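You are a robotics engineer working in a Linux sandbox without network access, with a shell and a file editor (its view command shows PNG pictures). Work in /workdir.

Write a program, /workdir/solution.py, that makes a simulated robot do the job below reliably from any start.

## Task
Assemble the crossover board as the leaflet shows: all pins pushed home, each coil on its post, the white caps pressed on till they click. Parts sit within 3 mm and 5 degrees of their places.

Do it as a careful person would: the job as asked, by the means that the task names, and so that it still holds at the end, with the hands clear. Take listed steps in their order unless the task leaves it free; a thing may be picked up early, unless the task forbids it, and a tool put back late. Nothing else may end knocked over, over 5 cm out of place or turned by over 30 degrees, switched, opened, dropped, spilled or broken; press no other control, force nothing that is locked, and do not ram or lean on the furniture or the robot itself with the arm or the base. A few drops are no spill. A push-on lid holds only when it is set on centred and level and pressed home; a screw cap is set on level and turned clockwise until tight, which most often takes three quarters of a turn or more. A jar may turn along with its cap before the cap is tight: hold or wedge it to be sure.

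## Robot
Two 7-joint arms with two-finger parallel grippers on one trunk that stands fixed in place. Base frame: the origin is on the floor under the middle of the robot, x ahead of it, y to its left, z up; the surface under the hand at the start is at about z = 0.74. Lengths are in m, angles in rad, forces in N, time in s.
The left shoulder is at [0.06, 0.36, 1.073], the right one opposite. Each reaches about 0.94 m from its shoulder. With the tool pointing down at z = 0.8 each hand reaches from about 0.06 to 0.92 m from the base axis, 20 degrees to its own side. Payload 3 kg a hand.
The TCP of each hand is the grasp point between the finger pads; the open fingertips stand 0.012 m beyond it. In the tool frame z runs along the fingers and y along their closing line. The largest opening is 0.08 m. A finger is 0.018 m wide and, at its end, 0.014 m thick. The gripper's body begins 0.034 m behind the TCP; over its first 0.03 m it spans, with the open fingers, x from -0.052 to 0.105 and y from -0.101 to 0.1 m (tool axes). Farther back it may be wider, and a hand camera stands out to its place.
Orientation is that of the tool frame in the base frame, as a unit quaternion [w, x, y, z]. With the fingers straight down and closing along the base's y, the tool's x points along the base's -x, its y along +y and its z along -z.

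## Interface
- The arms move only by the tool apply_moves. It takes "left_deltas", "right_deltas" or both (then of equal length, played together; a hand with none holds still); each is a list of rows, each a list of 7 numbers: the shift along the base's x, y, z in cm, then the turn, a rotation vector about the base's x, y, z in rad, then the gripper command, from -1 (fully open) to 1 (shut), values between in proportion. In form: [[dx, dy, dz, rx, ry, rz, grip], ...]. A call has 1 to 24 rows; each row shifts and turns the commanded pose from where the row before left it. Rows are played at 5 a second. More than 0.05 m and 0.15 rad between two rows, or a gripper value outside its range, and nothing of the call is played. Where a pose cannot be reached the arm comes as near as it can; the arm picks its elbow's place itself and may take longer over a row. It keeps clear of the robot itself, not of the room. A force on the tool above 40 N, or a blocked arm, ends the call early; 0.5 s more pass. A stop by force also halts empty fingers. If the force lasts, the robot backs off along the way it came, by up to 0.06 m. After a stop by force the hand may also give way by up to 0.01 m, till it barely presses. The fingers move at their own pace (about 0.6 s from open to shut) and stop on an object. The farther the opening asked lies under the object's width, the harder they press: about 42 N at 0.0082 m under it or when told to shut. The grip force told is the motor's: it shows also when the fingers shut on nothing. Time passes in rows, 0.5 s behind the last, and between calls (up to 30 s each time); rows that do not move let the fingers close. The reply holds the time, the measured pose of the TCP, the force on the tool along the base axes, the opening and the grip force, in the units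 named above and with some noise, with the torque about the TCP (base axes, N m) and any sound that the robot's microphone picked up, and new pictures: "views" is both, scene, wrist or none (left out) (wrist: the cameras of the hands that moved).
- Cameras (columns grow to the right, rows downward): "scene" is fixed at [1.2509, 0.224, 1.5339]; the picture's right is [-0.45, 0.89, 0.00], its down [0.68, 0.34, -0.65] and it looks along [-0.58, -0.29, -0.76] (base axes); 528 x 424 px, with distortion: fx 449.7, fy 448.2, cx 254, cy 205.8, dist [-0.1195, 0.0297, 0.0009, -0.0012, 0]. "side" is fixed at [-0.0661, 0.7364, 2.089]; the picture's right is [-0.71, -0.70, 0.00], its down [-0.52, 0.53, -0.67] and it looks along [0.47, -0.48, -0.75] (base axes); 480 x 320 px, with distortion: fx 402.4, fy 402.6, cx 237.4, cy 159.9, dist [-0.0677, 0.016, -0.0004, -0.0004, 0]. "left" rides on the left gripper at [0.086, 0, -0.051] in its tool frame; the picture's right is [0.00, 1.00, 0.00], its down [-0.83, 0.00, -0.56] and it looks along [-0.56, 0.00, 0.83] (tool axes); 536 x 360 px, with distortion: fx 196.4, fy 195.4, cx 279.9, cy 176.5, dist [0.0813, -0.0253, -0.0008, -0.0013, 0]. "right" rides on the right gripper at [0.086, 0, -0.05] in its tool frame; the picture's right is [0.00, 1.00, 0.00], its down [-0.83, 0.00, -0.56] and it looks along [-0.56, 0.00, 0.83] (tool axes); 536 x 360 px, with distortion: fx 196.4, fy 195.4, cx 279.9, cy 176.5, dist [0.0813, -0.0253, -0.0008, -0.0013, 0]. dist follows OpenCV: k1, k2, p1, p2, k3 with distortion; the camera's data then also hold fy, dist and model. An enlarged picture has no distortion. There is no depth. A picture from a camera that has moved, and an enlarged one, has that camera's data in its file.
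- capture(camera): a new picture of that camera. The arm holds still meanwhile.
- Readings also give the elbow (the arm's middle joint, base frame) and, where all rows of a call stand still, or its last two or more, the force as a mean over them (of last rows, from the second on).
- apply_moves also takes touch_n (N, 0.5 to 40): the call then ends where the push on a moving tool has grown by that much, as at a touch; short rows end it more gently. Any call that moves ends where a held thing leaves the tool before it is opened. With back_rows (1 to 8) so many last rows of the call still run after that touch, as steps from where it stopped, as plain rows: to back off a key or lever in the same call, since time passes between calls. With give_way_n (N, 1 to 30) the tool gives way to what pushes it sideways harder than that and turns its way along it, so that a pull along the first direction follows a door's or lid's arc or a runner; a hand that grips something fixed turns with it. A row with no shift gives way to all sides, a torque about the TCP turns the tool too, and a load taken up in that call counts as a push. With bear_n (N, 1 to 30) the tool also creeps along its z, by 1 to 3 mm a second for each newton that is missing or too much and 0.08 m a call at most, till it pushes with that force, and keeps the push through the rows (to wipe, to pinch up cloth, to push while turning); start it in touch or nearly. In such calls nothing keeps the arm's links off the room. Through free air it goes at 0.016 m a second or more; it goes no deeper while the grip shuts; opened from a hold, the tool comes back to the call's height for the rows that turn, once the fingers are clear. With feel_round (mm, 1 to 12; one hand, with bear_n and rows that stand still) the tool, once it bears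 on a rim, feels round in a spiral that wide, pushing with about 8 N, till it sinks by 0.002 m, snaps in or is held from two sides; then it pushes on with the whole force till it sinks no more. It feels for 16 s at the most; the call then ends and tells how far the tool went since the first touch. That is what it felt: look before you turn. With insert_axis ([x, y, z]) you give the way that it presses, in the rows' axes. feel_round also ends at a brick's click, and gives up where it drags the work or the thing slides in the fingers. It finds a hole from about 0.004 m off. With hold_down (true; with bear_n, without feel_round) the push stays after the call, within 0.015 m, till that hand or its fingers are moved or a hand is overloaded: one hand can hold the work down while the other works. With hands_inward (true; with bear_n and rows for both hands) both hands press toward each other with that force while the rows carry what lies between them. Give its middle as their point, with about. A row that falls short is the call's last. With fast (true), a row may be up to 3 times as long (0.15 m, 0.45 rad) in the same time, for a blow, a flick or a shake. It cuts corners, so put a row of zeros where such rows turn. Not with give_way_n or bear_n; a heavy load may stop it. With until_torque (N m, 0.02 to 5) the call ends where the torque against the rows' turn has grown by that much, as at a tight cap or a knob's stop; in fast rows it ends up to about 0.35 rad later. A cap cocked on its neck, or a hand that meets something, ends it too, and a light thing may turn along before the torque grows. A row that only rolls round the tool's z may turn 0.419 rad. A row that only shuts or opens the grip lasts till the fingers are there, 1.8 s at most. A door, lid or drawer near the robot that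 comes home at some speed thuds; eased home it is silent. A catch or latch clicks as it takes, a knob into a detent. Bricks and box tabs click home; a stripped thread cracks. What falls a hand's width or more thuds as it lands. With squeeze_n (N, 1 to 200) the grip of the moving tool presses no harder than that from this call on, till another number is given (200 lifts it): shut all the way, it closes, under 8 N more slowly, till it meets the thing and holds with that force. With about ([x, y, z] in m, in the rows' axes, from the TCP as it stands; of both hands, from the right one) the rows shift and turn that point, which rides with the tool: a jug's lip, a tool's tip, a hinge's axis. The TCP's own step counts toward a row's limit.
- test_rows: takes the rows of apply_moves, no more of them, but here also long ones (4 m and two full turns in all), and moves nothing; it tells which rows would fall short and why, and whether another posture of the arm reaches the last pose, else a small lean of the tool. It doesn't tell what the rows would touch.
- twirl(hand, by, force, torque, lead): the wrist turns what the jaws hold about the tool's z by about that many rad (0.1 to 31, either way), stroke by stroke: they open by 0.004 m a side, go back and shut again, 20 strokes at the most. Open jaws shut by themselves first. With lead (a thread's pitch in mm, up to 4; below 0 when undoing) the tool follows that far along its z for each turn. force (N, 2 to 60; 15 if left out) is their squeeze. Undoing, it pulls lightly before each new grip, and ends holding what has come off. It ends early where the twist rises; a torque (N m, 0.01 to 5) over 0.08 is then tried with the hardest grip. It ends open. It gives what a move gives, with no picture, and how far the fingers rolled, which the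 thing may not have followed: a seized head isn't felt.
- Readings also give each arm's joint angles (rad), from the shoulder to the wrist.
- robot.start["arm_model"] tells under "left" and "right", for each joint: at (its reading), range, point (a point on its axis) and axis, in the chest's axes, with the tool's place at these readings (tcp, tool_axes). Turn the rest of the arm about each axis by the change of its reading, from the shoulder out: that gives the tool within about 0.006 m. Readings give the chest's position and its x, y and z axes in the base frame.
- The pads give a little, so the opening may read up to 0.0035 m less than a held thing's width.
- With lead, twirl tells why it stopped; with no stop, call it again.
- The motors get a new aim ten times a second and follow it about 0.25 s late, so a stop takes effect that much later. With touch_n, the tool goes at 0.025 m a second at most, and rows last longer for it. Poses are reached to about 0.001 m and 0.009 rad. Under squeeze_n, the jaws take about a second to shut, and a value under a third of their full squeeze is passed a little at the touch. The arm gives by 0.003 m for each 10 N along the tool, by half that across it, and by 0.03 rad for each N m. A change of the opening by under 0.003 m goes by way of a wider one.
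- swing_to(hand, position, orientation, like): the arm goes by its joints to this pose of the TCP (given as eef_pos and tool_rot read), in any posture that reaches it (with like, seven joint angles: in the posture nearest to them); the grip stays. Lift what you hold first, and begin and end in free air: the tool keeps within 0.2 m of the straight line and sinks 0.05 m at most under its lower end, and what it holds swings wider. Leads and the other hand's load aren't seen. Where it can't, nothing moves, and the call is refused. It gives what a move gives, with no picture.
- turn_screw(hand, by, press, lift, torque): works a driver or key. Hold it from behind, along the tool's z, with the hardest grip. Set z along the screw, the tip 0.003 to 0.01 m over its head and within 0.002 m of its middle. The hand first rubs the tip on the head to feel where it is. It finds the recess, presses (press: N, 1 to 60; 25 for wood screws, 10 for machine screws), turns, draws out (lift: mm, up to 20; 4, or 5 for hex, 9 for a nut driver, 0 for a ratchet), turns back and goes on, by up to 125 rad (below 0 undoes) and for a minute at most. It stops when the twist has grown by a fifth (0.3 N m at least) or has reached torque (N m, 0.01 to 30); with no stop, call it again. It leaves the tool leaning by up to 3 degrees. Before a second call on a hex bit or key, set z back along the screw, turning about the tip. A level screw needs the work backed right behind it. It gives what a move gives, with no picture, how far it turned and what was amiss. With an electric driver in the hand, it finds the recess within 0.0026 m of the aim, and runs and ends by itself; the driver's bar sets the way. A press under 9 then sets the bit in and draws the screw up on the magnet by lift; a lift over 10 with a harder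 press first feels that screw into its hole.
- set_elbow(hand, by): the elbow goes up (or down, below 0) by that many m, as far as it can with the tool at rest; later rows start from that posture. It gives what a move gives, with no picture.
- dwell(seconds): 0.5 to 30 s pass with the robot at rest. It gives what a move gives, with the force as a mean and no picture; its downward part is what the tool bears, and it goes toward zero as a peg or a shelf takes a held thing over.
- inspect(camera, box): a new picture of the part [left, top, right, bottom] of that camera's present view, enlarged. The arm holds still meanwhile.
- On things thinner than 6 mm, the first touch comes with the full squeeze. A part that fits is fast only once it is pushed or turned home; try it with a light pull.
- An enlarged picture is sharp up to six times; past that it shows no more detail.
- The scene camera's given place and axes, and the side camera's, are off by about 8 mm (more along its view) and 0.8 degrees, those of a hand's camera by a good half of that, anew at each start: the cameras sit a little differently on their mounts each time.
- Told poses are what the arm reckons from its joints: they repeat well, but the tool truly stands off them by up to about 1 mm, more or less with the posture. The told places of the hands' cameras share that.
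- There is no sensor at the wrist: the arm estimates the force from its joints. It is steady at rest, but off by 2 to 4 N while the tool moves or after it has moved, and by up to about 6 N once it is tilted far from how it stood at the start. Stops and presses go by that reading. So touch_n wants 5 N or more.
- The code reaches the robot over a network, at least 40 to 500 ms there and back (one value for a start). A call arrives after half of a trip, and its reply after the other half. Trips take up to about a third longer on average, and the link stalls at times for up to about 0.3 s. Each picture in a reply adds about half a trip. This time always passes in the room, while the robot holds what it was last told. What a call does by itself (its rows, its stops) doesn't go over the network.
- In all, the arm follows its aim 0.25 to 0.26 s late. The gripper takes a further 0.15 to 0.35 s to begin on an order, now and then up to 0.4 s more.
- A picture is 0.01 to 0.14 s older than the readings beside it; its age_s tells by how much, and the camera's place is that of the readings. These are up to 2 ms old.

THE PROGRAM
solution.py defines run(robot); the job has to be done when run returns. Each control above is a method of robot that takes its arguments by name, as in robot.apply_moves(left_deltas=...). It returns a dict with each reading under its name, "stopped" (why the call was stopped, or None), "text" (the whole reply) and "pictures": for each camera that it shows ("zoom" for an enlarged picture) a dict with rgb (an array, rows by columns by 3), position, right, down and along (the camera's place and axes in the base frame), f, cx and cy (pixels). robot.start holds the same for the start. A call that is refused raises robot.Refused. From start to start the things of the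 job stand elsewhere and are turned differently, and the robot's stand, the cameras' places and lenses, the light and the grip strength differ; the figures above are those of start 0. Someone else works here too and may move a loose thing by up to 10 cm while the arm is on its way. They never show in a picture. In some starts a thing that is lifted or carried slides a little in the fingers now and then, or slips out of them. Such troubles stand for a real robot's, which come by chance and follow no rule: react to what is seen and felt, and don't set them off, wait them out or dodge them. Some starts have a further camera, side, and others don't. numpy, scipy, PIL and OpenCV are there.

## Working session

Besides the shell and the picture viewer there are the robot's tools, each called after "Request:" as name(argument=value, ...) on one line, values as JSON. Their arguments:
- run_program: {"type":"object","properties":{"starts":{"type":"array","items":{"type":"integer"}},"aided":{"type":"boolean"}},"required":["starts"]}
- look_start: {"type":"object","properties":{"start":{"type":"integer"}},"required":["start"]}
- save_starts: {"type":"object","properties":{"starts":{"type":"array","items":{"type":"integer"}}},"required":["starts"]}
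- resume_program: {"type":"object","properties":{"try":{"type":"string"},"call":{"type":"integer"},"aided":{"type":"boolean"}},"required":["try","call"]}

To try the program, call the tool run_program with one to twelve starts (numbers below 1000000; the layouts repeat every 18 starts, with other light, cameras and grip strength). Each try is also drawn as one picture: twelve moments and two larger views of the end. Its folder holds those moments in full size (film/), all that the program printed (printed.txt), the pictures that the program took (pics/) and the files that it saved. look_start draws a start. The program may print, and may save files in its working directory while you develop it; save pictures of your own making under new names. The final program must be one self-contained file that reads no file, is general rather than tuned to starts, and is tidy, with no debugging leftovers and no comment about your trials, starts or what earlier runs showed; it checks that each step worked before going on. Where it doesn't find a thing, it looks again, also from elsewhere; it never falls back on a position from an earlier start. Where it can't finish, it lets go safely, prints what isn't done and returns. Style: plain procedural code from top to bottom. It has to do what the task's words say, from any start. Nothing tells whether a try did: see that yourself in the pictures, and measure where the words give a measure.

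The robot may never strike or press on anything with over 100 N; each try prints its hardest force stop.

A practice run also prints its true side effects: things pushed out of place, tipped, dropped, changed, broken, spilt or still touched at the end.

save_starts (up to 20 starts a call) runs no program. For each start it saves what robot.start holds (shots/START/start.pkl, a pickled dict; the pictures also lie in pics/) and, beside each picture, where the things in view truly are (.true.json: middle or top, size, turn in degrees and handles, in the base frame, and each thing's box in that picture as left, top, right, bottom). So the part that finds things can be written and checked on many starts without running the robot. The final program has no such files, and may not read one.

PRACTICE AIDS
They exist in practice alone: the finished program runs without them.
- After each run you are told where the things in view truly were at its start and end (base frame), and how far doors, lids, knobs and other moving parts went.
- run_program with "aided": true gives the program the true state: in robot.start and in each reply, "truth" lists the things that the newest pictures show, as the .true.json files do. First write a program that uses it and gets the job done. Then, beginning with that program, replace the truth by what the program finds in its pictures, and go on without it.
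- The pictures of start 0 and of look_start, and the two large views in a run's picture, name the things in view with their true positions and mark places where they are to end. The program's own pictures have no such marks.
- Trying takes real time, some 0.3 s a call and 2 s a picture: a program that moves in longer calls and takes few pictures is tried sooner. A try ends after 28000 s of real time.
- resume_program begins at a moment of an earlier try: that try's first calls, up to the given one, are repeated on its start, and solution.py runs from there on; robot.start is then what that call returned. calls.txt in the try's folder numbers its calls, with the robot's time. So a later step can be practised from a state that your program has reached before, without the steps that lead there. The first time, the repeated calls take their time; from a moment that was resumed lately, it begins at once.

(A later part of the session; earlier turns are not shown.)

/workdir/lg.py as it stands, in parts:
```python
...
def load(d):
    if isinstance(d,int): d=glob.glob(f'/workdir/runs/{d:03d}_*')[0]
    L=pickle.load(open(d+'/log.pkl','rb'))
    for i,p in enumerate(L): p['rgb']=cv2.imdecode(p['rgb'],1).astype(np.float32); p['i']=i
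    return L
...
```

```bash
cd /workdir; cat new/z_dbg.py new/x_drop.py ed.py sm.py tr.sh t29.py
```

```text
# ---- debugging hooks (not part of the final file)
import pickle as _pickle, time as _time, sys as _sys, traceback as _tb
_T0 = _time.time(); _LOG = []; _LINES = []; _N = [0]; _LAST = {}
np.set_printoptions(suppress=True, linewidth=200)
def debug(*a):
    _LINES.append(f"[{_N[0]}] " + " ".join(str(x) for x in a))
class _Spy:
    def __init__(s, robot): s._r = robot; s.start = robot.start; s.Refused = robot.Refused
    def __getattr__(s, name):
        def call(**kw):
            reply = getattr(s._r, name)(**kw); _N[0] += 1; _LAST["reply"] = reply
            if name == "apply_moves":
                hand = "left" if "left_deltas" in kw else "right"
                extra = [l for l in reply["text"].split("\n") if not l.startswith(("left", "right", "chest", "time", "truth")) or "reach" in l]
                opts = {k: v for k, v in kw.items() if "deltas" not in k}
                _LINES.append(f"   . {_N[0]} t={reply['time']} w={_time.time()-_T0:.0f} {hand[0]} n={len(kw[hand+'_deltas'])} {opts or ''} {reply[hand+'_eef_pos']} F={reply[hand+'_contact_force']} gap={reply[hand+'_finger_gap']} elb={reply[hand+'_elbow'][1]:.2f} q6={reply[hand+'_joint angles'][5]:.2f} {' | '.join(extra)[:260]}")
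                if reply["stopped"] and "touch_n" not in kw and "bear_n" not in kw: debug("STOP", reply["stopped"][:120])
                _LAST["time"] = reply["time"]
            if name == "set_elbow": _LINES.append(f"   . {_N[0]} t={reply['time']} ELBOW {kw['hand'][0]} {reply[kw['hand']+'_eef_pos']} {reply[kw['hand']+'_elbow']} {reply['stopped']}")
            if name == "test_rows" and "every row" not in reply["text"]: debug("test_rows", reply["text"][:200])
            return reply
        return call
_look = look
def look(hand, points):
    picture = _look(hand, points)
    f = _sys._getframe(1); tag = f.f_code.co_name
    if tag == "look_from": tag = f.f_back.f_code.co_name
    p = dict(picture); p["rgb"] = cv2.imencode(".png", picture["rgb"].astype(np.uint8))[1]
    t = _LAST["reply"].get("truth"); t = (t["things"] if isinstance(t, dict) else t) or []
    keep = {k: v for k, v in state.items() if k in ("done", "block", "loose")}
    keep.update({h: {k: v for k, v in state[h].items() if k != "lens"} for h in SIDE})
    p.update(tag=tag, truth=t, call=_N[0], state=_pickle.dumps(keep), tool=tool(hand), gap=state[hand]["gap"], mount=state[hand]["mount"].copy(), board=state[hand].get("board"))
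    _LOG.append(p); picture["truth"] = t; picture["i"] = len(_LOG) - 1; _LAST["picture"] = picture
    _LINES.append(f"   . {_N[0]} w={_time.time()-_T0:.0f} picture {len(_LOG)-1} {tag}")
    return picture
def _err(picture, kind, pose):
    c = apply(pose, [0, 0, (SIZE[kind][2] - (PIN if kind in PITCH else 0)) / 2])
    ts = [t for t in picture.get("truth") or [] if t["name"].replace("coil cap", "cap") == kind]
    if not ts: return ""
    t = min(ts, key=lambda t: np.linalg.norm(t["centre"] - c))
    return f"err={np.round((c - t['centre']) * 1000, 1)} true yaw {t['yaw']} tilt {t['tilt']}"
def debug_things(picture, things):
    debug("seen", f"p{picture.get('i')}", "; ".join(f"{t['kind'][:6]} {t['pose'][0,3]:.3f} {t['pose'][1,3]:.3f} q{t['share']:.2f}{'' if t['sure'] else '?'}" for t in things))
def debug_examined(pictures, kind, pose, share):
    debug("examined", f"p{pictures[0].get('i')}", kind, np.round(middle(kind, pose), 4), "z", np.round(pose[:3, 2], 2), "x", np.round(pose[:3, 0], 2), f"q{share:.2f}", _err(pictures[-1], kind, pose))
def _yl(hand, p): return f"{np.round(p[:3, 3], 3)} tw{twist(hand, p):.2f} lean{np.degrees(np.arctan2(-p[2, 0], -p[2, 2])):.0f} roll{np.degrees(np.arcsin(p[2, 1])):.0f}"
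def debug_plan(hand, thing, grip, goal, choices, aims, play):
    debug("plan", aims.__name__[:4] + ("" if play > 0.005 else "TIGHT"), "xyz"[np.abs(grip[:3, 1]).argmax()], hand, thing["kind"], _yl(hand, thing["pose"] @ grip), "->", _yl(hand, goal @ grip), f"tilt{np.degrees(tilt(goal)):.0f}", [round(float(c[0]), 1) for c in choices])
def debug_near(hand, kind, old, pose, share):
    debug("near", f"p{len(_LOG)-1}", np.round((pose - old)[:3, 3] * 1000, 1), f"{np.degrees(stride(old, pose)[5]):.1f}deg q{share:.2f}", _err(_LAST["picture"], kind, pose))
def debug_hold(hand, kind, picture, pose, share):
    old = tool(hand) @ state[hand]["hold"]; s = stride(old, pose); Y = tool(hand)[:3, 1]
    debug("hold", f"p{picture.get('i')}", np.round(np.array([s[:3] @ np.cross(Y, UP), s[:3] @ Y, s[2]]) * 1000, 1), f"{np.degrees(s[3:] @ Y):.1f}deg q{share:.2f} gap{state[hand]['gap']}", _err(picture, kind, pose))
_run = run
def run(robot):
    try:
        _run(_Spy(robot))
    except Exception:
        debug("CRASH", _tb.format_exc()); print(_tb.format_exc()[-600:])
    finally:
        debug("END", _LAST.get("time"), len(state["done"]))
        _pickle.dump(_LOG, open("log.pkl", "wb")); open("trace.txt", "w").write("\n".join(_LINES) + "\n")


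# ---- fault injection for practice: let go of some parts on the way, and carry on past a failed step
_deliver, _do_step = deliver, do_step
_DROPS = {}
_NDROPS, _WEIGHTS = 5, np.array([1, 1, 1, 1, 1, 1.3, 2.5, 1.3, 0.7, 0.7, 0.7, 2, 2, 2])
def deliver(hand, kind, goal, home):
    if not _DROPS:
        rng = np.random.default_rng(int(abs(state["robot"].start["pictures"]["left"]["f"]) * 1000) + int(state["robot"].start["pictures"]["left"]["rgb"].sum()) % 100000)
        names = list(STEPS)
        for k in rng.choice(len(names), _NDROPS, replace=False, p=_WEIGHTS / _WEIGHTS.sum()): _DROPS[names[k]] = float(np.clip(rng.uniform(-0.15, 1.15), 0, 1))
        debug("DROPS", {k: round(v, 2) for k, v in _DROPS.items()})
    step = list(STEPS)[len(state["done"])]
    if home and _DROPS.get(step) is not None:
        rise(hand)
        way = route(hand, tool(hand), goal @ np.linalg.inv(state[hand]["hold"]))
        row = stride(way[0], way[-1]) * _DROPS[step]; _DROPS[step] = None
        move(hand, way[0], frame(way[0][:3, 3] + row[:3], nudge(row)[:3, :3] @ way[0][:3, :3]), rest=0)
        debug("DROP", step, np.round(tool(hand)[:3, 3], 3))
        set_fingers(hand, state[hand]["gap"] + 0.004); set_fingers(hand, 0.0)
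        return None
    return _deliver(hand, kind, goal, home)
def do_step(step):
    try: _do_step(step)
    except Failed as e: debug("FAILED", step, e); print("FAILED", step, e)
def rep(f,*pairs):
    f='/workdir/new/'+f; s=open(f).read()
    for a,b in zip(pairs[::2],pairs[1::2]):
        assert s.count(a)==1,(s.count(a),a)
        s=s.replace(a,b)
    open(f,'w').write(s)
def func(f,name,new):
    import re
    f='/workdir/new/'+f; s=open(f).read()
    m=re.search(r'^def '+name+r'\(.*?(?=\n\n\n|\Z)',s,re.S|re.M); assert m,name
    tail=s[m.end():]
    open(f,'w').write(s[:m.start()]+new.strip('\n')+(tail if tail else '\n'))
# sm.py RUN : one-line summaries of unusual events per start
import sys,glob,re
for d in sorted(glob.glob(f'runs/{int(sys.argv[1]):03d}_start*'),key=lambda d:int(d.split('start')[1])):
    ev=[];step='';plans=0
    for l in open(d+'/trace.txt'):
        if l.startswith('   .'): continue
        n,_,l=l.strip().partition(' '); 
        if l.startswith('STEP'): step=l[5:].replace('cap on the ','cap-').replace(' coil',''); plans=0
        elif l.startswith('plan'):
            plans+=1
            w=l.split()
            if plans>1 or w[1]!='seat': ev.append(f'{step}:{w[1]}-{w[2]}{w[3][0]}')
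        elif l.startswith('STOP'): ev.append(f'{step}:'+('LOST' if 'left the tool' in l else l[:70]))
        elif l.startswith('felt'):
            if 'True' not in l: ev.append(f'{step}:felt'+l.split('[')[1].split(']')[0].split()[2])
        elif l.startswith('hold'):
            v=[float(x) for x in l.split('[')[1].split(']')[0].split()]; q=float(re.search(r'q([\d.]+)',l).group(1))
            if abs(v[2])>2 or q<0.45: ev.append(f'{step}:slid{v[2]:.0f}(q{q})')
        elif l.startswith('near'):
            q=float(re.search(r'q([\d.]+)',l).group(1))
            if q<0.7: ev.append(f'{step}:near q{q} '+l.split()[1])
        elif l.startswith('examined'): ev.append(f'{step}:exam '+l.split()[1]+' '+re.search(r' q([\d.]+)',l).group(1)+' z'+l.split(' z [')[1].split(']')[0].split()[2])
        elif l.startswith('DROP '): ev.append(f'{step}:DROP')
        elif l.startswith('FAILED'): ev.append(f'{step}:FAILED')
        elif l.startswith('test_rows'): ev.append('TR')
        elif l.startswith('CRASH'): ev.append('CRASH')
        elif l.startswith('END'): end=l
    s='';last=None
    for e in ev:
        a,_,b=e.partition(':')
        s+=(' '+b if a==last else ' '+a if not b else ' | '+e); last=a if b else last
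    print(d.split('start')[1],end,s[:int(sys.argv[2]) if len(sys.argv)>2 else 420])
#!/bin/bash
# tr.sh run start from to
awk -v a=$3 -v b=$4 '{n=$2; if($1!=".") {n=$1; gsub(/[\[\]]/,"",n)}; if(n+0>=a && n+0<=b) print}' runs/$1_start$2/trace.txt | sed 's/  */ /g; s/w=[0-9]* //' | cut -c1-${5:-260}
# holds: wide search against staying put
from off2 import *
import sys
def cerr(p,kind,pose):
    c=apply(pose,[0,0,(SIZE[kind][2]-(PIN if kind in PITCH else 0))/2]); ts=[x for x in p['truth'] if x['name'].replace('coil cap','cap')==kind]
    return min([(c-x['centre'])*1000 for x in ts]+[np.full(3,99.)],key=np.linalg.norm)
out=[]
for d in sorted(sum([glob.glob('runs/'+a.replace('s','_start')) for a in sys.argv[2:]],[])):
    L=lg.load(d)
    for k,p in enumerate(L):
        if p['tag'] not in('deliver','press_home'): continue
        restore(p); h=p['hand']; kind=STEPS[list(STEPS)[len(state['done'])]][0]
        pose,cl=p['tool']@state[h]['hold'],p['tool'][:3,1]; fr=np.array([[*(0.002*cl),0,0,0],ANYHOW[2]]); r=[]
        for lo,hi in ((-0.001,0.001),(-SIZE[kind][2],0.001),(-SIZE[kind][2],0.008)):
            q=best_shift(kind,pose,[p],0.0007,(cl,-0.0014,0.0014),(UP,lo,hi)); q,s=fit_edges(kind,q,[p],fr,0.0015); r+=[s,cerr(p,kind,q)[2]]
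        out.append((d[5:],k,kind,L[k-1]['tag']=='pick' and p['tag']=='deliver',np.degrees(np.arctan2(-p['tool'][2,0],-p['tool'][2,2])),cerr(p,kind,pose)[2],*r))
pickle.dump(out,open(f'/tmp/hold_{sys.argv[1]}.pkl','wb'))
```

```bash
cd /workdir; ls runs | sed 's/_start.*//' | uniq -c | tail -8; python3 - <<'E'
import glob,re,collections,numpy as np
D=collections.defaultdict(list)
for d in sorted(glob.glob('runs/01[5-8]_start*')):
    ex=False;kind=None
    try: f=open(d+'/trace.txt')
    except: continue
    for l in f:
        if l.startswith('   .'): continue
        n,_,l=l.strip().partition(' ')
        if l.startswith('examined'): ex=True
        if l.startswith('plan'): kind=' '.join(l.split()[4:6]).split(' [')[0]
        if l.startswith('near'):
            q=float(re.search(r' q([\d.]+)',l).group(1)); m=re.search(r'err=\[([^\]]*)\]',l)
            e=np.array([float(x) for x in m.group(1).split()]) if m else np.full(3,np.nan)
            sh=np.array([float(x) for x in l.split('[')[1].split(']')[0].split()])
            D[(kind,ex)].append((q,np.hypot(*e[:2]),np.hypot(*sh[:2]),d[5:])); ex=False
for k,v in sorted(D.items()):
    q=np.array([x[0] for x in v]); print(k,len(v),np.round(np.percentile(q,[0,10,50]),2),[(x[0],round(x[1],1),round(x[2],1)) for x in v if x[0]<0.78])
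E
```

```text
      3 012
     10 013
      1 014
      1 015
     10 016
     12 017
     12 018
      1 019
('0.174 0.757]', True) 1 [0.92 0.92 0.92] []
('0.189 0.755]', False) 1 [1. 1. 1.] []
('0.21 0.754]', False) 1 [1. 1. 1.] []
('0.248 0.755]', False) 1 [0.97 0.97 0.97] []
('0.265 0.756]', False) 1 [1. 1. 1.] []
('0.277 0.756]', False) 1 [1. 1. 1.] []
('0.293 0.754]', False) 1 [0.97 0.97 0.97] []
('0.375 0.754]', False) 1 [0.99 0.99 0.99] []
('[ 0.567', True) 1 [0.98 0.98 0.98] []
('[ 0.568', True) 1 [0.98 0.98 0.98] []
('[ 0.571', True) 1 [0.94 0.94 0.94] []
('[ 0.589', False) 1 [1. 1. 1.] []
('[ 0.594', True) 1 [1. 1. 1.] []
('[ 0.595', True) 3 [0.91 0.93 1.  ] []
('[ 0.597', True) 2 [0.98 0.98 0.99] []
('[ 0.601', True) 1 [0.96 0.96 0.96] []
('[ 0.606', False) 1 [1. 1. 1.] []
('[ 0.607', True) 1 [0.96 0.96 0.96] []
('[ 0.608', True) 1 [0.91 0.91 0.91] []
('[ 0.618', False) 1 [1. 1. 1.] []
('[ 0.635', False) 1 [1. 1. 1.] []
('[ 0.636', False) 1 [1. 1. 1.] []
('[ 0.641', False) 1 [1. 1. 1.] []
('[ 0.642', True) 1 [1. 1. 1.] []
('[ 0.643', False) 1 [1. 1. 1.] []
('[ 0.643', True) 1 [1. 1. 1.] []
('[ 0.644', False) 1 [1. 1. 1.] []
('[ 0.65', False) 1 [1. 1. 1.] []
('[ 0.65', True) 1 [1. 1. 1.] []
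('[ 0.652', False) 1 [1. 1. 1.] []
('[ 0.653', False) 2 [1. 1. 1.] []
('[ 0.654', True) 2 [0.81 0.83 0.9 ] []
('[ 0.655', False) 1 [1. 1. 1.] []
('[ 0.655', True) 1 [1. 1. 1.] []
('[ 0.658', True) 1 [0.96 0.96 0.96] []
('[ 0.682', False) 1 [0.99 0.99 0.99] []
('[ 0.682', True) 1 [0.98 0.98 0.98] []
('[ 0.685', True) 1 [1. 1. 1.] []
('[ 0.686', False) 1 [1. 1. 1.] []
('[ 0.686', True) 2 [0.99 0.99 1.  ] []
('[ 0.687', False) 1 [0.98 0.98 0.98] []
('[ 0.691', False) 1 [1. 1. 1.] []
('[ 0.692', True) 1 [0.77 0.77 0.77] [(0.77, np.float64(1.3), np.float64(0.6))]
('[ 0.693', False) 2 [1. 1. 1.] []
('[ 0.696', False) 1 [1. 1. 1.] []
('[ 0.697', False) 1 [1. 1. 1.] []
('[ 0.698', True) 1 [1. 1. 1.] []
('[ 0.703', False) 3 [1. 1. 1.] []
('[ 0.705', False) 2 [1. 1. 1.] []
('[ 0.707', True) 1 [1. 1. 1.] []
('[ 0.711', True) 2 [0.99 0.99 1.  ] []
('[ 0.713', True) 1 [0.71 0.71 0.71] [(0.71, np.float64(1.7), np.float64(0.9))]
('[ 0.715', True) 2 [0.97 0.97 0.98] []
('[ 0.717', False) 1 [0.99 0.99 0.99] []
('[ 0.718', True) 1 [0.99 0.99 0.99] []
('[ 0.72', False) 1 [1. 1. 1.] []
('[ 0.721', False) 1 [1. 1. 1.] []
('[ 0.727', False) 1 [1. 1. 1.] []
('[ 0.733', False) 1 [1. 1. 1.] []
('[ 0.734', False) 1 [1. 1. 1.] []
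('[ 0.736', True) 1 [0.97 0.97 0.97] []
('[ 0.737', True) 1 [0.97 0.97 0.97] []
('[ 0.742', False) 1 [1. 1. 1.] []
('[ 0.743', False) 1 [1. 1. 1.] []
('[ 0.747', False) 1 [1. 1. 1.] []
('[ 0.75', True) 1 [0.91 0.91 0.91] []
('[ 0.751', False) 1 [1. 1. 1.] []
('[ 0.752', True) 1 [0.83 0.83 0.83] []
('[ 0.753', False) 3 [1. 1. 1.] []
('[ 0.754', False) 1 [1. 1. 1.] []
('[ 0.757', True) 1 [0.63 0.63 0.63] [(0.63, np.float64(1.1), np.float64(0.4))]
('[ 0.765', False) 1 [1. 1. 1.] []
('[ 0.77', False) 1 [1. 1. 1.] []
('[ 0.78', False) 1 [1. 1. 1.] []
('[ 0.781', False) 1 [1. 1. 1.] []
('[ 0.792', False) 2 [0.91 0.92 0.96] []
('[ 0.8', False) 1 [1. 1. 1.] []
('[ 0.8', True) 1 [1. 1. 1.] []
('[ 0.801', False) 1 [1. 1. 1.] []
('[ 0.802', False) 2 [0.92 0.93 0.96] []
('[ 0.803', False) 1 [0.89 0.89 0.89] []
('[ 0.811', False) 1 [1. 1. 1.] []
('[ 0.827', False) 1 [0.86 0.86 0.86] []
('[ 0.828', False) 1 [1. 1. 1.] []
('[ 0.849', True) 1 [0.83 0.83 0.83] []
('[ 0.85', False) 1 [0.82 0.82 0.82] []
('[ 0.856', False) 1 [1. 1. 1.] []
('[0.591 0.084', False) 1 [0.96 0.96 0.96] []
('[0.595 0.136', False) 1 [0.94 0.94 0.94] []
('[0.724 0.284', False) 1 [0.56 0.56 0.56] [(0.56, np.float64(1.6), np.float64(1.0))]
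('[0.744 0.22', False) 1 [1. 1. 1.] []
('[0.781 0.351', False) 1 [0.82 0.82 0.82] []
('[0.838 0.28', False) 1 [0.88 0.88 0.88] []
('[0.84 0.216', False) 1 [0.97 0.97 0.97] []
('[0.855 0.209', False) 1 [0.82 0.82 0.82] []
('[0.881 0.194', False) 1 [0.91 0.91 0.91] []
('blue capacitor', False) 23 [0.79 0.81 0.88] []
('blue capacitor', True) 39 [0.78 0.81 0.94] []
('cap', False) 69 [0.   0.94 1.  ] [(0.0, np.float64(69.6), np.float64(3.2)), (0.0, np.float64(96.2), np.float64(4.6)), (0.0, np.float64(48.5), np.float64(4.9))]
('cap', True) 98 [0.6  0.88 1.  ] [(0.6, np.float64(3.1), np.float64(3.4)), (0.74, np.float64(1.6), np.float64(0.1)), (0.72, np.float64(2.3), np.float64(1.2)), (0.73, np.float64(0.4), np.float64(0.7)), (0.67, np.float64(0.8), np.float64(0.2)), (0.7, np.float64(1.5), np.float64(0.3))]
('green resistor', False) 24 [0.98 0.99 1.  ] []
('green resistor', True) 22 [0.69 0.92 1.  ] [(0.69, np.float64(1.0), np.float64(0.4))]
('large coil', False) 24 [0.84 0.86 0.91] []
('large coil', True) 10 [0.82 0.87 0.94] []
('medium coil', False) 24 [0.   0.79 0.98] [(0.67, np.float64(2.5), np.float64(2.0)), (0.0, np.float64(81.7), np.float64(5.3))]
('medium coil', True) 12 [0.57 0.67 0.92] [(0.72, np.float64(1.3), np.float64(2.6)), (0.76, np.float64(1.2), np.float64(2.2)), (0.66, np.float64(1.0), np.float64(0.7)), (0.77, np.float64(2.2), np.float64(0.5)), (0.57, np.float64(2.4), np.float64(0.3))]
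('orange connector', False) 21 [1. 1. 1.] []
('orange connector', True) 16 [0.86 0.98 1.  ] []
('red capacitor', False) 24 [0.99 0.99 1.  ] []
('red capacitor', True) 16 [0.78 0.94 1.  ] []
('small coil', False) 24 [0.72 0.76 0.81] [(0.72, np.float64(1.2), np.float64(0.9)), (0.77, np.float64(1.6), np.float64(1.5)), (0.77, np.float64(1.6), np.float64(1.3)), (0.76, np.float64(0.6), np.float64(1.2)), (0.74, np.float64(2.0), np.float64(1.0))]
('small coil', True) 9 [0.67 0.72 0.88] [(0.67, np.float64(2.0), np.float64(1.0)), (0.73, np.float64(1.2), np.float64(0.9))]
('white resistor', False) 46 [0.96 0.99 1.  ] []
('white resistor', True) 38 [0.48 0.66 1.  ] [(0.68, np.float64(0.8), np.float64(0.7)), (0.48, np.float64(3.4), np.float64(3.8)), (0.68, np.float64(1.7), np.float64(1.2)), (0.59, np.float64(2.3), np.float64(1.8)), (0.67, np.float64(2.1), np.float64(1.5)), (0.58, np.float64(2.3), np.float64(2.0)), (0.62, np.float64(1.9), np.float64(1.9))]
('yellow capacitor', False) 48 [0.96 1.   1.  ] []
('yellow capacitor', True) 49 [0.9  0.98 1.  ] []
```

```bash
cd /workdir; python3 - <<'E'
import pickle,numpy as np
out=pickle.load(open('/tmp/hold_a.pkl','rb'))+pickle.load(open('/tmp/hold_b.pkl','rb'))
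print(len(out))
# d,k,kind,first,lean,err0,s_stay,e_stay,s_down,e_down,s_wide,e_wide
for o in out:
    if abs(o[5])>2.5 or abs(o[11])>2.5 or o[10]<0.7: print(o[0],o[1],o[2][:9],int(o[3]),' '.join(f'{x:6.2f}' for x in o[4:]))
E
```

```text
982
013_start200 25 yellow ca 1   0.00  23.32   0.46  18.05   0.88   2.60   0.88   2.61
013_start200 138 yellow ca 1  -0.08  21.11   0.32  20.69   0.90   1.01   0.90   1.02
013_start200 161 small coi 1   8.98   0.20   0.74  -0.51   0.66  -0.56   0.66  -0.57
013_start200 162 small coi 0   9.14  -1.16   0.59  -0.70   0.59  -0.69   0.59  -0.69
013_start200 165 large coi 1   3.26  -0.00   0.68   0.52   0.68   0.52   0.68   0.52
013_start200 166 large coi 0   3.26  -0.18   0.51  -0.20   0.49  -0.20   0.51  -0.20
013_start200 172 cap 1   9.23  -1.30   0.67  -0.33   0.67  -0.33   0.66  -0.33
013_start201 45 small coi 0   9.14  -0.30   0.57  -0.62   0.56  -0.62   0.57  -0.62
013_start201 48 large coi 1  -0.26  -0.38   0.47  -0.38   0.48  -0.39   0.47  -0.39
013_start201 49 large coi 0  -0.11  -0.69   0.52  -0.94   0.59  -0.95   0.59  -0.94
013_start201 52 cap 1   6.50  -1.07   0.69   0.46   0.69   0.46   0.69   0.46
013_start201 55 cap 1   8.89  -1.58   0.68  -1.36   0.68  -1.36   0.67  -1.36
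013_start202 48 yellow ca 1 -39.92  -2.22   0.67  -3.50   0.67  -3.50   0.67  -3.50
013_start202 49 yellow ca 0 -41.69  -3.61   0.66  -3.10   0.66  -3.10   0.66  -3.13
013_start202 50 yellow ca 0 -47.71  -2.76   0.59  -2.34   0.59  -2.34   0.60  -2.37
013_start202 62 yellow ca 1 -46.70  -2.51   0.88  -2.44   0.88  -2.44   0.88  -2.46
013_start202 63 yellow ca 0 -51.58  -2.38   0.76  -1.64   0.76  -1.64   0.66   1.83
013_start202 64 yellow ca 0 -53.43   1.64   0.64   2.00   0.64   2.00   0.64   1.99
013_start202 80 yellow ca 1 -39.89  -1.85   0.67  -0.33   0.67  -0.33   0.67  -0.33
013_start202 81 yellow ca 0 -46.63   0.34   0.69  -1.73   0.69  -1.34   0.69  -1.33
013_start202 82 yellow ca 0 -51.53  -1.52   0.67  -0.89   0.67  -0.88   0.67  -0.89
013_start202 109 orange co 1   0.08   4.77   0.98   1.37   0.94   1.14   0.94   1.22
013_start202 118 medium co 1   0.00  -0.71   0.59   0.46   0.59   0.46   0.58   0.46
013_start202 119 medium co 0  -0.47   0.66   0.60   0.37   0.62   0.39   0.62   0.38
013_start202 123 small coi 0  11.86   0.04   0.62  -0.18   0.61  -0.17   0.63  -0.16
013_start202 126 large coi 1  -0.17  -0.31   0.46  -0.30   0.46  -0.29   0.46  -0.30
013_start202 127 large coi 0  -0.07  -0.30   0.63  -0.42   0.62  -0.41   0.62  -0.41
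013_start203 54 large coi 1   3.16  -0.01   0.50   0.09   0.46   0.20   0.48   0.17
013_start203 55 large coi 0   3.10   0.08   0.54   0.10   0.54   0.11   0.54   0.11
013_start204 41 medium co 0  18.13  -0.19   0.69  -0.07   0.52  -0.24   0.50  -0.25
013_start204 44 small coi 1  11.97  -0.36   0.62  -0.24   0.62  -0.24   0.62  -0.24
013_start204 45 small coi 0  11.97  -1.04   0.59  -1.27   0.59  -1.27   0.59  -1.27
013_start204 48 large coi 1  17.79  -0.46   0.69   0.22   0.68   0.22   0.68   0.22
013_start205 54 large coi 1  11.71   0.27   0.53  -0.43   0.54  -0.43   0.60  -0.41
013_start205 55 large coi 0  11.66  -0.91   0.67  -0.10   0.69  -0.11   0.69  -0.11
013_start206 49 large coi 0  12.10  -0.05   0.64  -0.13   0.62  -0.13   0.62  -0.13
013_start206 55 cap 1   9.17  -0.13   0.53  -0.05   0.53  -0.05   0.53  -0.05
013_start207 45 small coi 0   8.26  -0.13   0.58  -0.25   0.54  -0.23   0.56  -0.24
013_start207 48 large coi 1  -0.63  -0.83   0.54  -0.42   0.56  -0.44   0.54  -0.43
013_start207 49 large coi 0  -0.61  -0.23   0.51  -0.38   0.51  -0.37   0.50  -0.37
013_start207 55 cap 1   8.65  -1.43   0.69  -0.82   0.68  -0.82   0.69  -0.82
013_start208 48 large coi 1   3.60  -0.06   0.49  -0.59   0.52  -0.62   0.57  -0.65
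013_start208 49 large coi 0   3.18  -0.65   0.44   0.08   0.44   0.08   0.44   0.08
013_start209 46 medium co 1 -27.22  -1.18   0.61  -1.40   0.61  -1.40   0.61  -1.40
013_start209 47 medium co 0 -27.70  -0.99   0.69  -1.00   0.69  -1.00   0.69  -1.00
013_start209 55 large coi 0   3.23  -0.83   0.62  -0.49   0.63  -0.49   0.63  -0.48
017_start220 68 blue capa 0 -53.81   2.81   1.00   2.74   1.00   2.74   1.00   2.74
017_start220 69 blue capa 0 -53.94   2.56   0.96   2.90   0.96   2.86   0.96   2.89
017_start220 80 blue capa 0 -54.35   0.47   0.71  -2.58   0.71  -2.59   0.68  -2.52
017_start220 103 medium co 1   0.55   0.56   0.69   1.39   0.49  -1.39   0.49  -1.40
017_start220 104 medium co 0   0.34  -1.90   0.54  -1.33   0.54  -1.34   0.62   0.60
017_start220 111 large coi 1   0.20  -0.57   0.60  -0.86   0.61  -0.86   0.60  -0.86
017_start221 30 green res 1 -34.32   0.14   1.00  -2.98   1.00  -2.98   1.00  -2.97
017_start221 105 blue capa 1  18.75  -0.02   0.69  -0.02   0.69  -0.02   0.69  -0.02
017_start221 119 large coi 1  -0.21  -1.03   0.56  -0.66   0.57  -0.66   0.56  -0.67
017_start221 120 large coi 0   0.03  -0.56   0.51  -0.57   0.51  -0.58   0.51  -0.57
017_start221 146 cap 1  13.26  -0.48   0.64  -0.63   0.63  -0.59   0.63  -0.71
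017_start221 164 cap 1 -46.31  -0.48   0.72   3.63   0.72   3.63   0.73   3.59
017_start221 176 cap 1 -46.17  -0.74   0.56   6.01   0.26 -12.18   0.50   6.04
017_start221 182 cap 1  13.21  -0.73   0.69  -0.46   0.69  -0.42   0.69  -0.46
017_start221 188 cap 1 -46.34  -0.56   0.56   5.88   0.23 -12.82   0.56   5.95
017_start221 194 cap 1  13.35   0.47   0.56  -0.80   0.54  -0.79   0.31   4.26
017_start221 200 cap 1 -40.37  -1.24   0.42  -4.13   0.43  -4.15   0.63   4.18
017_start221 212 cap 1  19.79   0.18   0.56   1.32   0.69   1.61   0.66   1.78
017_start221 224 cap 1 -46.53  -1.72   0.71   3.05   0.71   3.05   0.71   3.05
017_start221 236 cap 1 -46.36  -1.25   0.57   4.70   0.23 -13.20   0.57   4.72
017_start221 248 cap 1 -28.25  -1.86   0.67   1.10   0.67   1.10   0.67   1.09
017_start221 260 cap 1  33.91  -1.13   0.36  -0.41   0.36  -0.41   0.33   7.27
017_start221 266 cap 1 -28.20  -1.22   0.67   1.28   0.67   1.28   0.67   1.28
017_start222 66 small coi 0   9.26   0.66   0.68   0.30   0.64   0.30   0.66   0.30
017_start223 77 small coi 1  11.75   0.27   0.62   0.45   0.64   0.45   0.61   0.37
017_start223 78 small coi 0  11.76  -0.03   0.53   0.23   0.54   0.23   0.54   0.23
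017_start223 86 large coi 1  -0.21   1.07   0.63   0.67   0.62   0.66   0.63   0.66
017_start223 87 large coi 0  -0.17   0.46   0.66   0.59   0.64   0.60   0.64   0.60
017_start224 29 white res 0  30.32  -0.18   0.68   1.60   0.68   1.60   0.66   1.56
017_start224 44 white res 0 -47.79   0.67   0.82   3.77   0.82   3.77   0.83   3.80
017_start224 50 white res 1 -54.87   0.68   0.23   1.09   0.23   1.09   0.24   1.40
017_start224 51 white res 0 -54.72   0.05   0.27  -1.44   0.47 -23.00   0.47 -23.00
017_start224 76 white res 1  -0.13  -0.03   0.67  -0.80   0.67  -0.80   0.68  -0.81
017_start224 122 medium co 1 -26.98  -0.21   0.67  -1.29   0.66  -1.29   0.67  -1.29
017_start224 132 small coi 0  11.85  -0.72   0.53  -0.98   0.60  -0.98   0.59  -0.97
017_start224 136 large coi 0   8.84  -0.57   0.67  -0.48   0.69  -0.48   0.66  -0.48
017_start224 153 cap 1   8.94  -1.01   0.57  -0.09   0.57  -0.09   0.49   5.23
017_start224 154 cap 0   8.95   5.33   0.39   4.31   0.81  -0.05   0.81  -0.04
017_start224 160 cap 1   9.25  -2.01   0.56  -0.74   0.56  -0.74   0.57  -0.74
017_start225 34 yellow ca 0 -54.26   0.11   0.67   0.34   0.60  -3.63   0.60  -3.63
017_start225 40 yellow ca 1 -48.52  -1.19   0.88   1.80   0.81 -11.52   0.81 -11.53
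017_start225 48 yellow ca 0 -48.52   1.56   0.83   1.66   0.82 -11.31   0.82 -11.30
017_start225 67 yellow ca 1 -51.62  -1.79   0.70   0.36   0.64  -5.46   0.64  -5.44
017_start225 103 large coi 1  -0.06   0.54   0.70   0.59   0.70   0.58   0.69   0.58
017_start225 104 large coi 0  -0.06  -0.42   0.68   0.07   0.68   0.07   0.68   0.07
017_start225 121 cap 1  27.58   0.69   0.53   0.64   0.54   0.65   0.30   7.89
017_start225 127 cap 1 -52.91  -1.27   0.64  -4.65   0.66  -4.66   0.66  -4.65
017_start225 147 cap 1 -52.77  -0.87   0.57  -0.35   0.92 -10.67   0.92 -10.67
017_start226 90 blue capa 1 -55.01   1.20   1.00   2.66   1.00   2.66   1.00   2.65
017_start226 112 small coi 0   8.43  -1.07   0.61  -1.16   0.62  -1.16   0.61  -1.16
017_start226 115 large coi 1  -0.87  -0.46   0.60   0.12   0.60   0.11   0.59   0.13
017_start226 116 large coi 0  -0.83  -0.28   0.48  -0.08   0.49  -0.08   0.47  -0.08
017_start228 30 yellow ca 1   0.08  19.50   0.38  18.53   0.98  -0.41   0.98  -0.41
017_start228 43 orange co 1   0.24   6.80   0.60   4.38   0.93   0.73   0.93   0.72
017_start228 58 blue capa 1  36.92   0.93   0.69  -0.09   0.67  -0.11   0.68  -0.09
017_start228 76 medium co 0   3.38   0.81   0.68   0.28   0.67   0.29   0.67   0.30
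017_start228 80 small coi 0  11.70  -0.21   0.58  -0.60   0.58  -0.61   0.58  -0.60
017_start228 83 large coi 1  -0.24  -0.67   0.49  -2.24   0.48  -2.30   0.48  -2.30
017_start228 84 large coi 0  -0.34  -2.00   0.44  -2.00   0.44  -2.00   0.46  -2.00
017_start228 162 cap 1  10.21  -0.81   0.62  -1.22   0.62  -1.22   0.63  -1.23
017_start228 168 cap 1 -46.10  -1.74   0.92  -2.60   0.92  -2.61   0.92  -2.61
017_start228 198 cap 1 -53.12  -0.93   0.57  -0.37   0.84  -9.22   0.84  -9.23
017_start229 56 blue capa 1  42.36   0.23   0.67  -0.34   0.67  -0.33   0.68  -0.33
017_start230 24 green res 1   0.22  -0.50   0.59  -0.39   0.59  -0.38   0.60  -0.37
017_start230 110 medium co 0  -0.31   0.26   0.70   0.04   0.69   0.03   0.69   0.03
017_start230 122 large coi 1   3.31   0.11   0.66  -0.24   0.66  -0.23   0.66  -0.23
017_start230 123 large coi 0   3.37  -0.63   0.68  -0.29   0.68  -0.29   0.68  -0.29
017_start230 137 cap 1 -53.71  -2.09   0.20  -2.72   0.27  -7.05   0.31   2.06
017_start231 16 white res 1  12.02   5.76   0.61   2.50   0.89  -0.20   0.90  -0.20
017_start231 90 blue capa 1  31.00  -0.34   0.69  -0.20   0.72  -0.20   0.69  -0.20
017_start231 102 medium co 1  -0.04  -0.75   0.62  -0.39   0.67  -0.47   0.68  -0.43
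017_start231 103 medium co 0  -0.04  -0.33   0.59  -0.47   0.57  -0.50   0.58  -0.47
017_start231 106 small coi 1   9.07   0.25   0.68  -0.19   0.58  -1.23   0.57  -1.23
017_start231 107 small coi 0   8.15  -2.22   0.51  -1.52   0.50  -1.53   0.51  -1.51
017_start231 110 large coi 1   8.85  -0.65   0.59   0.10   0.58   0.09   0.61   0.11
017_start231 111 large coi 0   8.85   0.31   0.62  -0.29   0.62  -0.23   0.62  -0.24
017_start231 180 cap 1  33.46   0.14   0.42   0.23   0.47  -4.11   0.47  -4.11
016_start202 46 blue capa 1   2.63  22.80   0.37  21.28   0.82   0.48   0.82   0.47
016_start212 38 white res 1 -34.50  -2.67   0.87  -2.31   0.87  -2.30   0.88  -2.32
016_start212 69 medium co 0   0.06   0.53   0.66   0.31   0.66   0.31   0.66   0.31
016_start212 76 large coi 1   3.09  -0.65   0.52  -0.98   0.51  -0.94   0.52  -0.95
016_start212 77 large coi 0   3.24  -0.85   0.61  -1.02   0.61  -1.02   0.61  -1.02
016_start213 33 yellow ca 1 -47.89  -2.84   1.00   1.11   1.00   1.11   1.00   1.12
016_start213 79 medium co 1 -54.30  -0.03   0.66   1.39   0.66   1.39   0.66   1.39
016_start213 94 large coi 0  11.64  -0.25   0.68  -0.29   0.67  -0.29   0.67  -0.29
016_start215 28 yellow ca 1  -0.08   5.03   0.80   2.27   0.90   1.04   0.90   1.04
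016_start215 48 orange co 1 -28.82   2.10   0.30   1.94   0.30   1.93   0.82   5.93
016_start215 65 orange co 1 -27.82   2.05   1.00   3.66   1.00   3.66   0.99   3.67
016_start217 72 orange co 1 -45.77  -1.47   0.54  -2.87   0.73 -21.51   0.73 -21.51
016_start217 73 orange co 0 -47.13 -20.70   0.69 -22.54   0.72 -22.48   0.72 -22.46
016_start217 74 orange co 0 -47.13 -22.32   0.86 -20.78   0.86 -20.78   0.86 -20.76
016_start217 75 orange co 0  24.01  -6.33   0.86  -5.84   0.86  -5.84   0.86  -5.84
016_start217 76 orange co 0  24.01  -6.38   0.86  -6.11   0.86  -6.11   0.84  -6.11
016_start217 77 orange co 0  24.01  -5.72   0.84  -5.78   0.84  -5.79   0.84  -5.78
016_start217 120 medium co 1 -27.23  -0.27   0.49  -0.97   0.49  -0.97   0.49  -0.97
016_start217 121 medium co 0 -27.41  -0.97   0.46  -0.82   0.46  -0.83   0.46  -0.82
018_start232 39 blue capa 1 -48.46  -0.10   0.87   0.97   0.68  -8.62   0.68  -8.58
018_start232 45 blue capa 1  39.46   0.51   0.58   0.49   0.63   0.57   0.58   0.49
018_start232 75 medium co 0  27.08   0.55   0.54   0.12   0.59  -2.47   0.59  -2.43
018_start232 86 large coi 1  11.56  -0.76   0.46  -1.19   0.47  -1.26   0.46  -1.26
018_start232 87 large coi 0  11.56  -1.06   0.43  -1.67   0.47  -1.57   0.47  -1.57
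018_start232 104 cap 1 -52.84  -1.30   0.50   2.53   0.50   2.53   0.49   2.81
018_start233 16 white res 1  12.18   2.77   0.87  -0.26   0.83  -0.28   0.83  -0.27
018_start233 19 green res 1   0.57   3.38   0.90  -0.25   0.89  -0.33   0.90  -0.33
018_start233 87 small coi 1  11.59  -0.46   0.58  -1.51   0.58  -1.50   0.58  -1.51
018_start233 88 small coi 0  11.83  -1.70   0.59  -1.16   0.58  -1.16   0.58  -1.16
018_start234 47 red capac 1 -37.16   0.31   0.69   2.51   0.69   2.52   0.68   2.67
018_start234 84 large coi 1 -25.23   0.55   0.66   1.38   0.66   1.38   0.66   1.39
018_start234 107 cap 1 -53.00  -0.71   0.43   3.81   0.43   3.81   0.43   6.32
018_start235 79 blue capa 1  30.55  -0.55   0.61   0.03   0.61   0.02   0.61   0.03
018_start235 120 large coi 0  18.02   1.40   0.63   1.12   0.62   1.12   0.63   1.12
018_start236 27 white res 1 -45.13  -0.70   0.66   7.00   0.66   7.00   0.62   6.95
018_start236 28 white res 0 -44.87   6.70   0.47   7.85   0.47   7.85   0.47   7.85
018_start236 29 white res 0 -44.98   7.77   0.52   7.86   0.52   7.84   0.52   7.86
018_start236 30 white res 0  39.06   0.22   0.50   0.46   0.47   0.48   0.48   0.43
018_start236 45 white res 1 -45.78  -2.22   0.30  -1.18   0.30  -1.17   0.58   5.65
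018_start236 46 white res 0 -45.57   5.21   0.79   4.28   0.79   4.27   0.79   4.29
018_start236 47 white res 0 -45.78   4.42   0.58   2.82   0.58   2.83   0.56   2.78
018_start236 48 white res 0  32.47   0.56   0.49   1.21   0.49   1.21   0.44   1.24
018_start236 54 white res 1  16.43  -2.55   0.90  -0.84   0.90  -0.84   0.90  -0.85
018_start236 63 white res 1 -48.48  -2.49   0.26  -1.54   0.39 -28.83   0.39 -28.83
018_start236 119 small coi 0   9.14   0.05   0.68  -0.20   0.68  -0.21   0.68  -0.20
018_start236 122 large coi 1   3.04  -0.82   0.69  -0.36   0.68  -0.37   0.69  -0.36
018_start236 123 large coi 0   3.08  -0.26   0.63  -0.33   0.62  -0.34   0.64  -0.34
018_start236 134 cap 1 -52.85  -0.25   0.59  -2.71   0.87 -12.21   0.87 -12.21
018_start237 27 white res 1 -54.82  -1.91   0.83  -3.05   0.83  -3.06   0.83  -3.06
018_start237 54 yellow ca 1 -51.72  -2.91   0.63  -0.03   0.81  -5.55   0.81  -5.56
018_start237 89 medium co 1   0.53  -0.87   0.63  -0.45   0.62  -0.46   0.61  -0.46
018_start237 90 medium co 0   0.34  -0.16   0.58   0.16   0.58   0.16   0.58   0.16
018_start238 79 blue capa 1  35.97   0.01   0.66   0.94   0.66   0.94   0.67   0.94
018_start238 92 medium co 0   0.28   0.31   0.66   0.49   0.66   0.49   0.66   0.50
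018_start238 99 large coi 1  -0.22  -0.37   0.62   0.72   0.62   0.72   0.64   0.72
018_start238 117 cap 1  24.37   1.12   0.37   0.21   0.37   0.21   0.32   7.04
018_start238 123 cap 1 -52.86  -1.79   0.64  -1.92   0.64  -1.92   0.64  -1.92
018_start239 110 medium co 1 -26.84  -0.02   0.57  -0.27   0.56  -0.27   0.57  -0.27
018_start239 111 medium co 0 -26.97  -0.07   0.64   0.38   0.64   0.38   0.66   0.38
018_start239 125 large coi 0   0.14   0.14   0.52   0.07   0.52   0.08   0.52   0.08
018_start240 50 yellow ca 1 -51.32  -0.76   0.46  -0.65   0.66  -7.21   0.66  -7.21
018_start240 70 orange co 1 -51.84  -1.11   0.41  -6.36   0.52  -8.05   0.52  -8.06
018_start240 106 small coi 1  12.22   0.50   0.61   1.22   0.61   1.22   0.61   1.22
018_start240 107 small coi 0  12.22   1.12   0.64   0.84   0.64   0.83   0.68   0.85
018_start240 110 large coi 1  17.91   0.59   0.63   0.55   0.63   0.54   0.64   0.55
018_start240 111 large coi 0  18.24   0.05   0.59   0.30   0.62   0.30   0.59   0.30
018_start241 95 large coi 0   8.97   0.68   0.54   0.21   0.51   0.20   0.52   0.20
018_start241 109 cap 1  24.53   1.34   0.42   1.45   0.43   1.57   0.43   1.50
018_start241 115 cap 1 -52.25   0.17   0.68  -2.87   0.69  -3.32   0.69  -3.35
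018_start242 51 medium co 1 -27.05  -0.04   0.56  -0.86   0.56  -0.86   0.56  -0.86
018_start242 52 medium co 0 -27.06  -1.86   0.62  -1.09   0.62  -1.09   0.63  -1.09
018_start242 61 small coi 0  12.21   0.25   0.57  -0.70   0.57  -0.69   0.57  -0.72
018_start242 69 large coi 1   6.07  -0.63   0.64  -0.39   0.63  -0.39   0.63  -0.39
018_start242 70 large coi 0   6.11  -0.69   0.66  -0.28   0.64  -0.28   0.64  -0.28
018_start242 155 cap 1   9.53  -0.64   0.62   0.20   0.62   0.20   0.62   0.19
018_start243 55 blue capa 1 -50.98  -1.05   0.88   1.02   0.91   0.69   0.69   4.56
018_start243 56 blue capa 0 -50.91   3.55   0.94   3.08   0.94   3.09   0.94   3.09
018_start243 57 blue capa 0 -50.81   3.48   0.93   3.38   0.93   3.38   0.93   3.38
018_start243 58 blue capa 0 -50.83   3.69   0.94   3.48   0.94   3.49   0.94   3.48
018_start243 59 blue capa 0 -50.76   3.47   0.92   3.68   0.92   3.67   0.92   3.67
018_start243 102 small coi 0   9.17   0.12   0.69  -0.19   0.69  -0.19   0.69  -0.19
018_start243 110 large coi 1  -1.79  -0.36   0.59  -0.98   0.59  -0.98   0.59  -0.98
018_start243 111 large coi 0  -1.79  -0.58   0.53  -0.60   0.52  -0.58   0.52  -0.59
018_start243 117 cap 1   9.19  -0.25   0.59   0.15   0.60   0.16   0.61   0.16
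019_start242 42 cap 1  -0.57   0.37   0.30  -0.06   0.27   0.01   0.53   3.86
```

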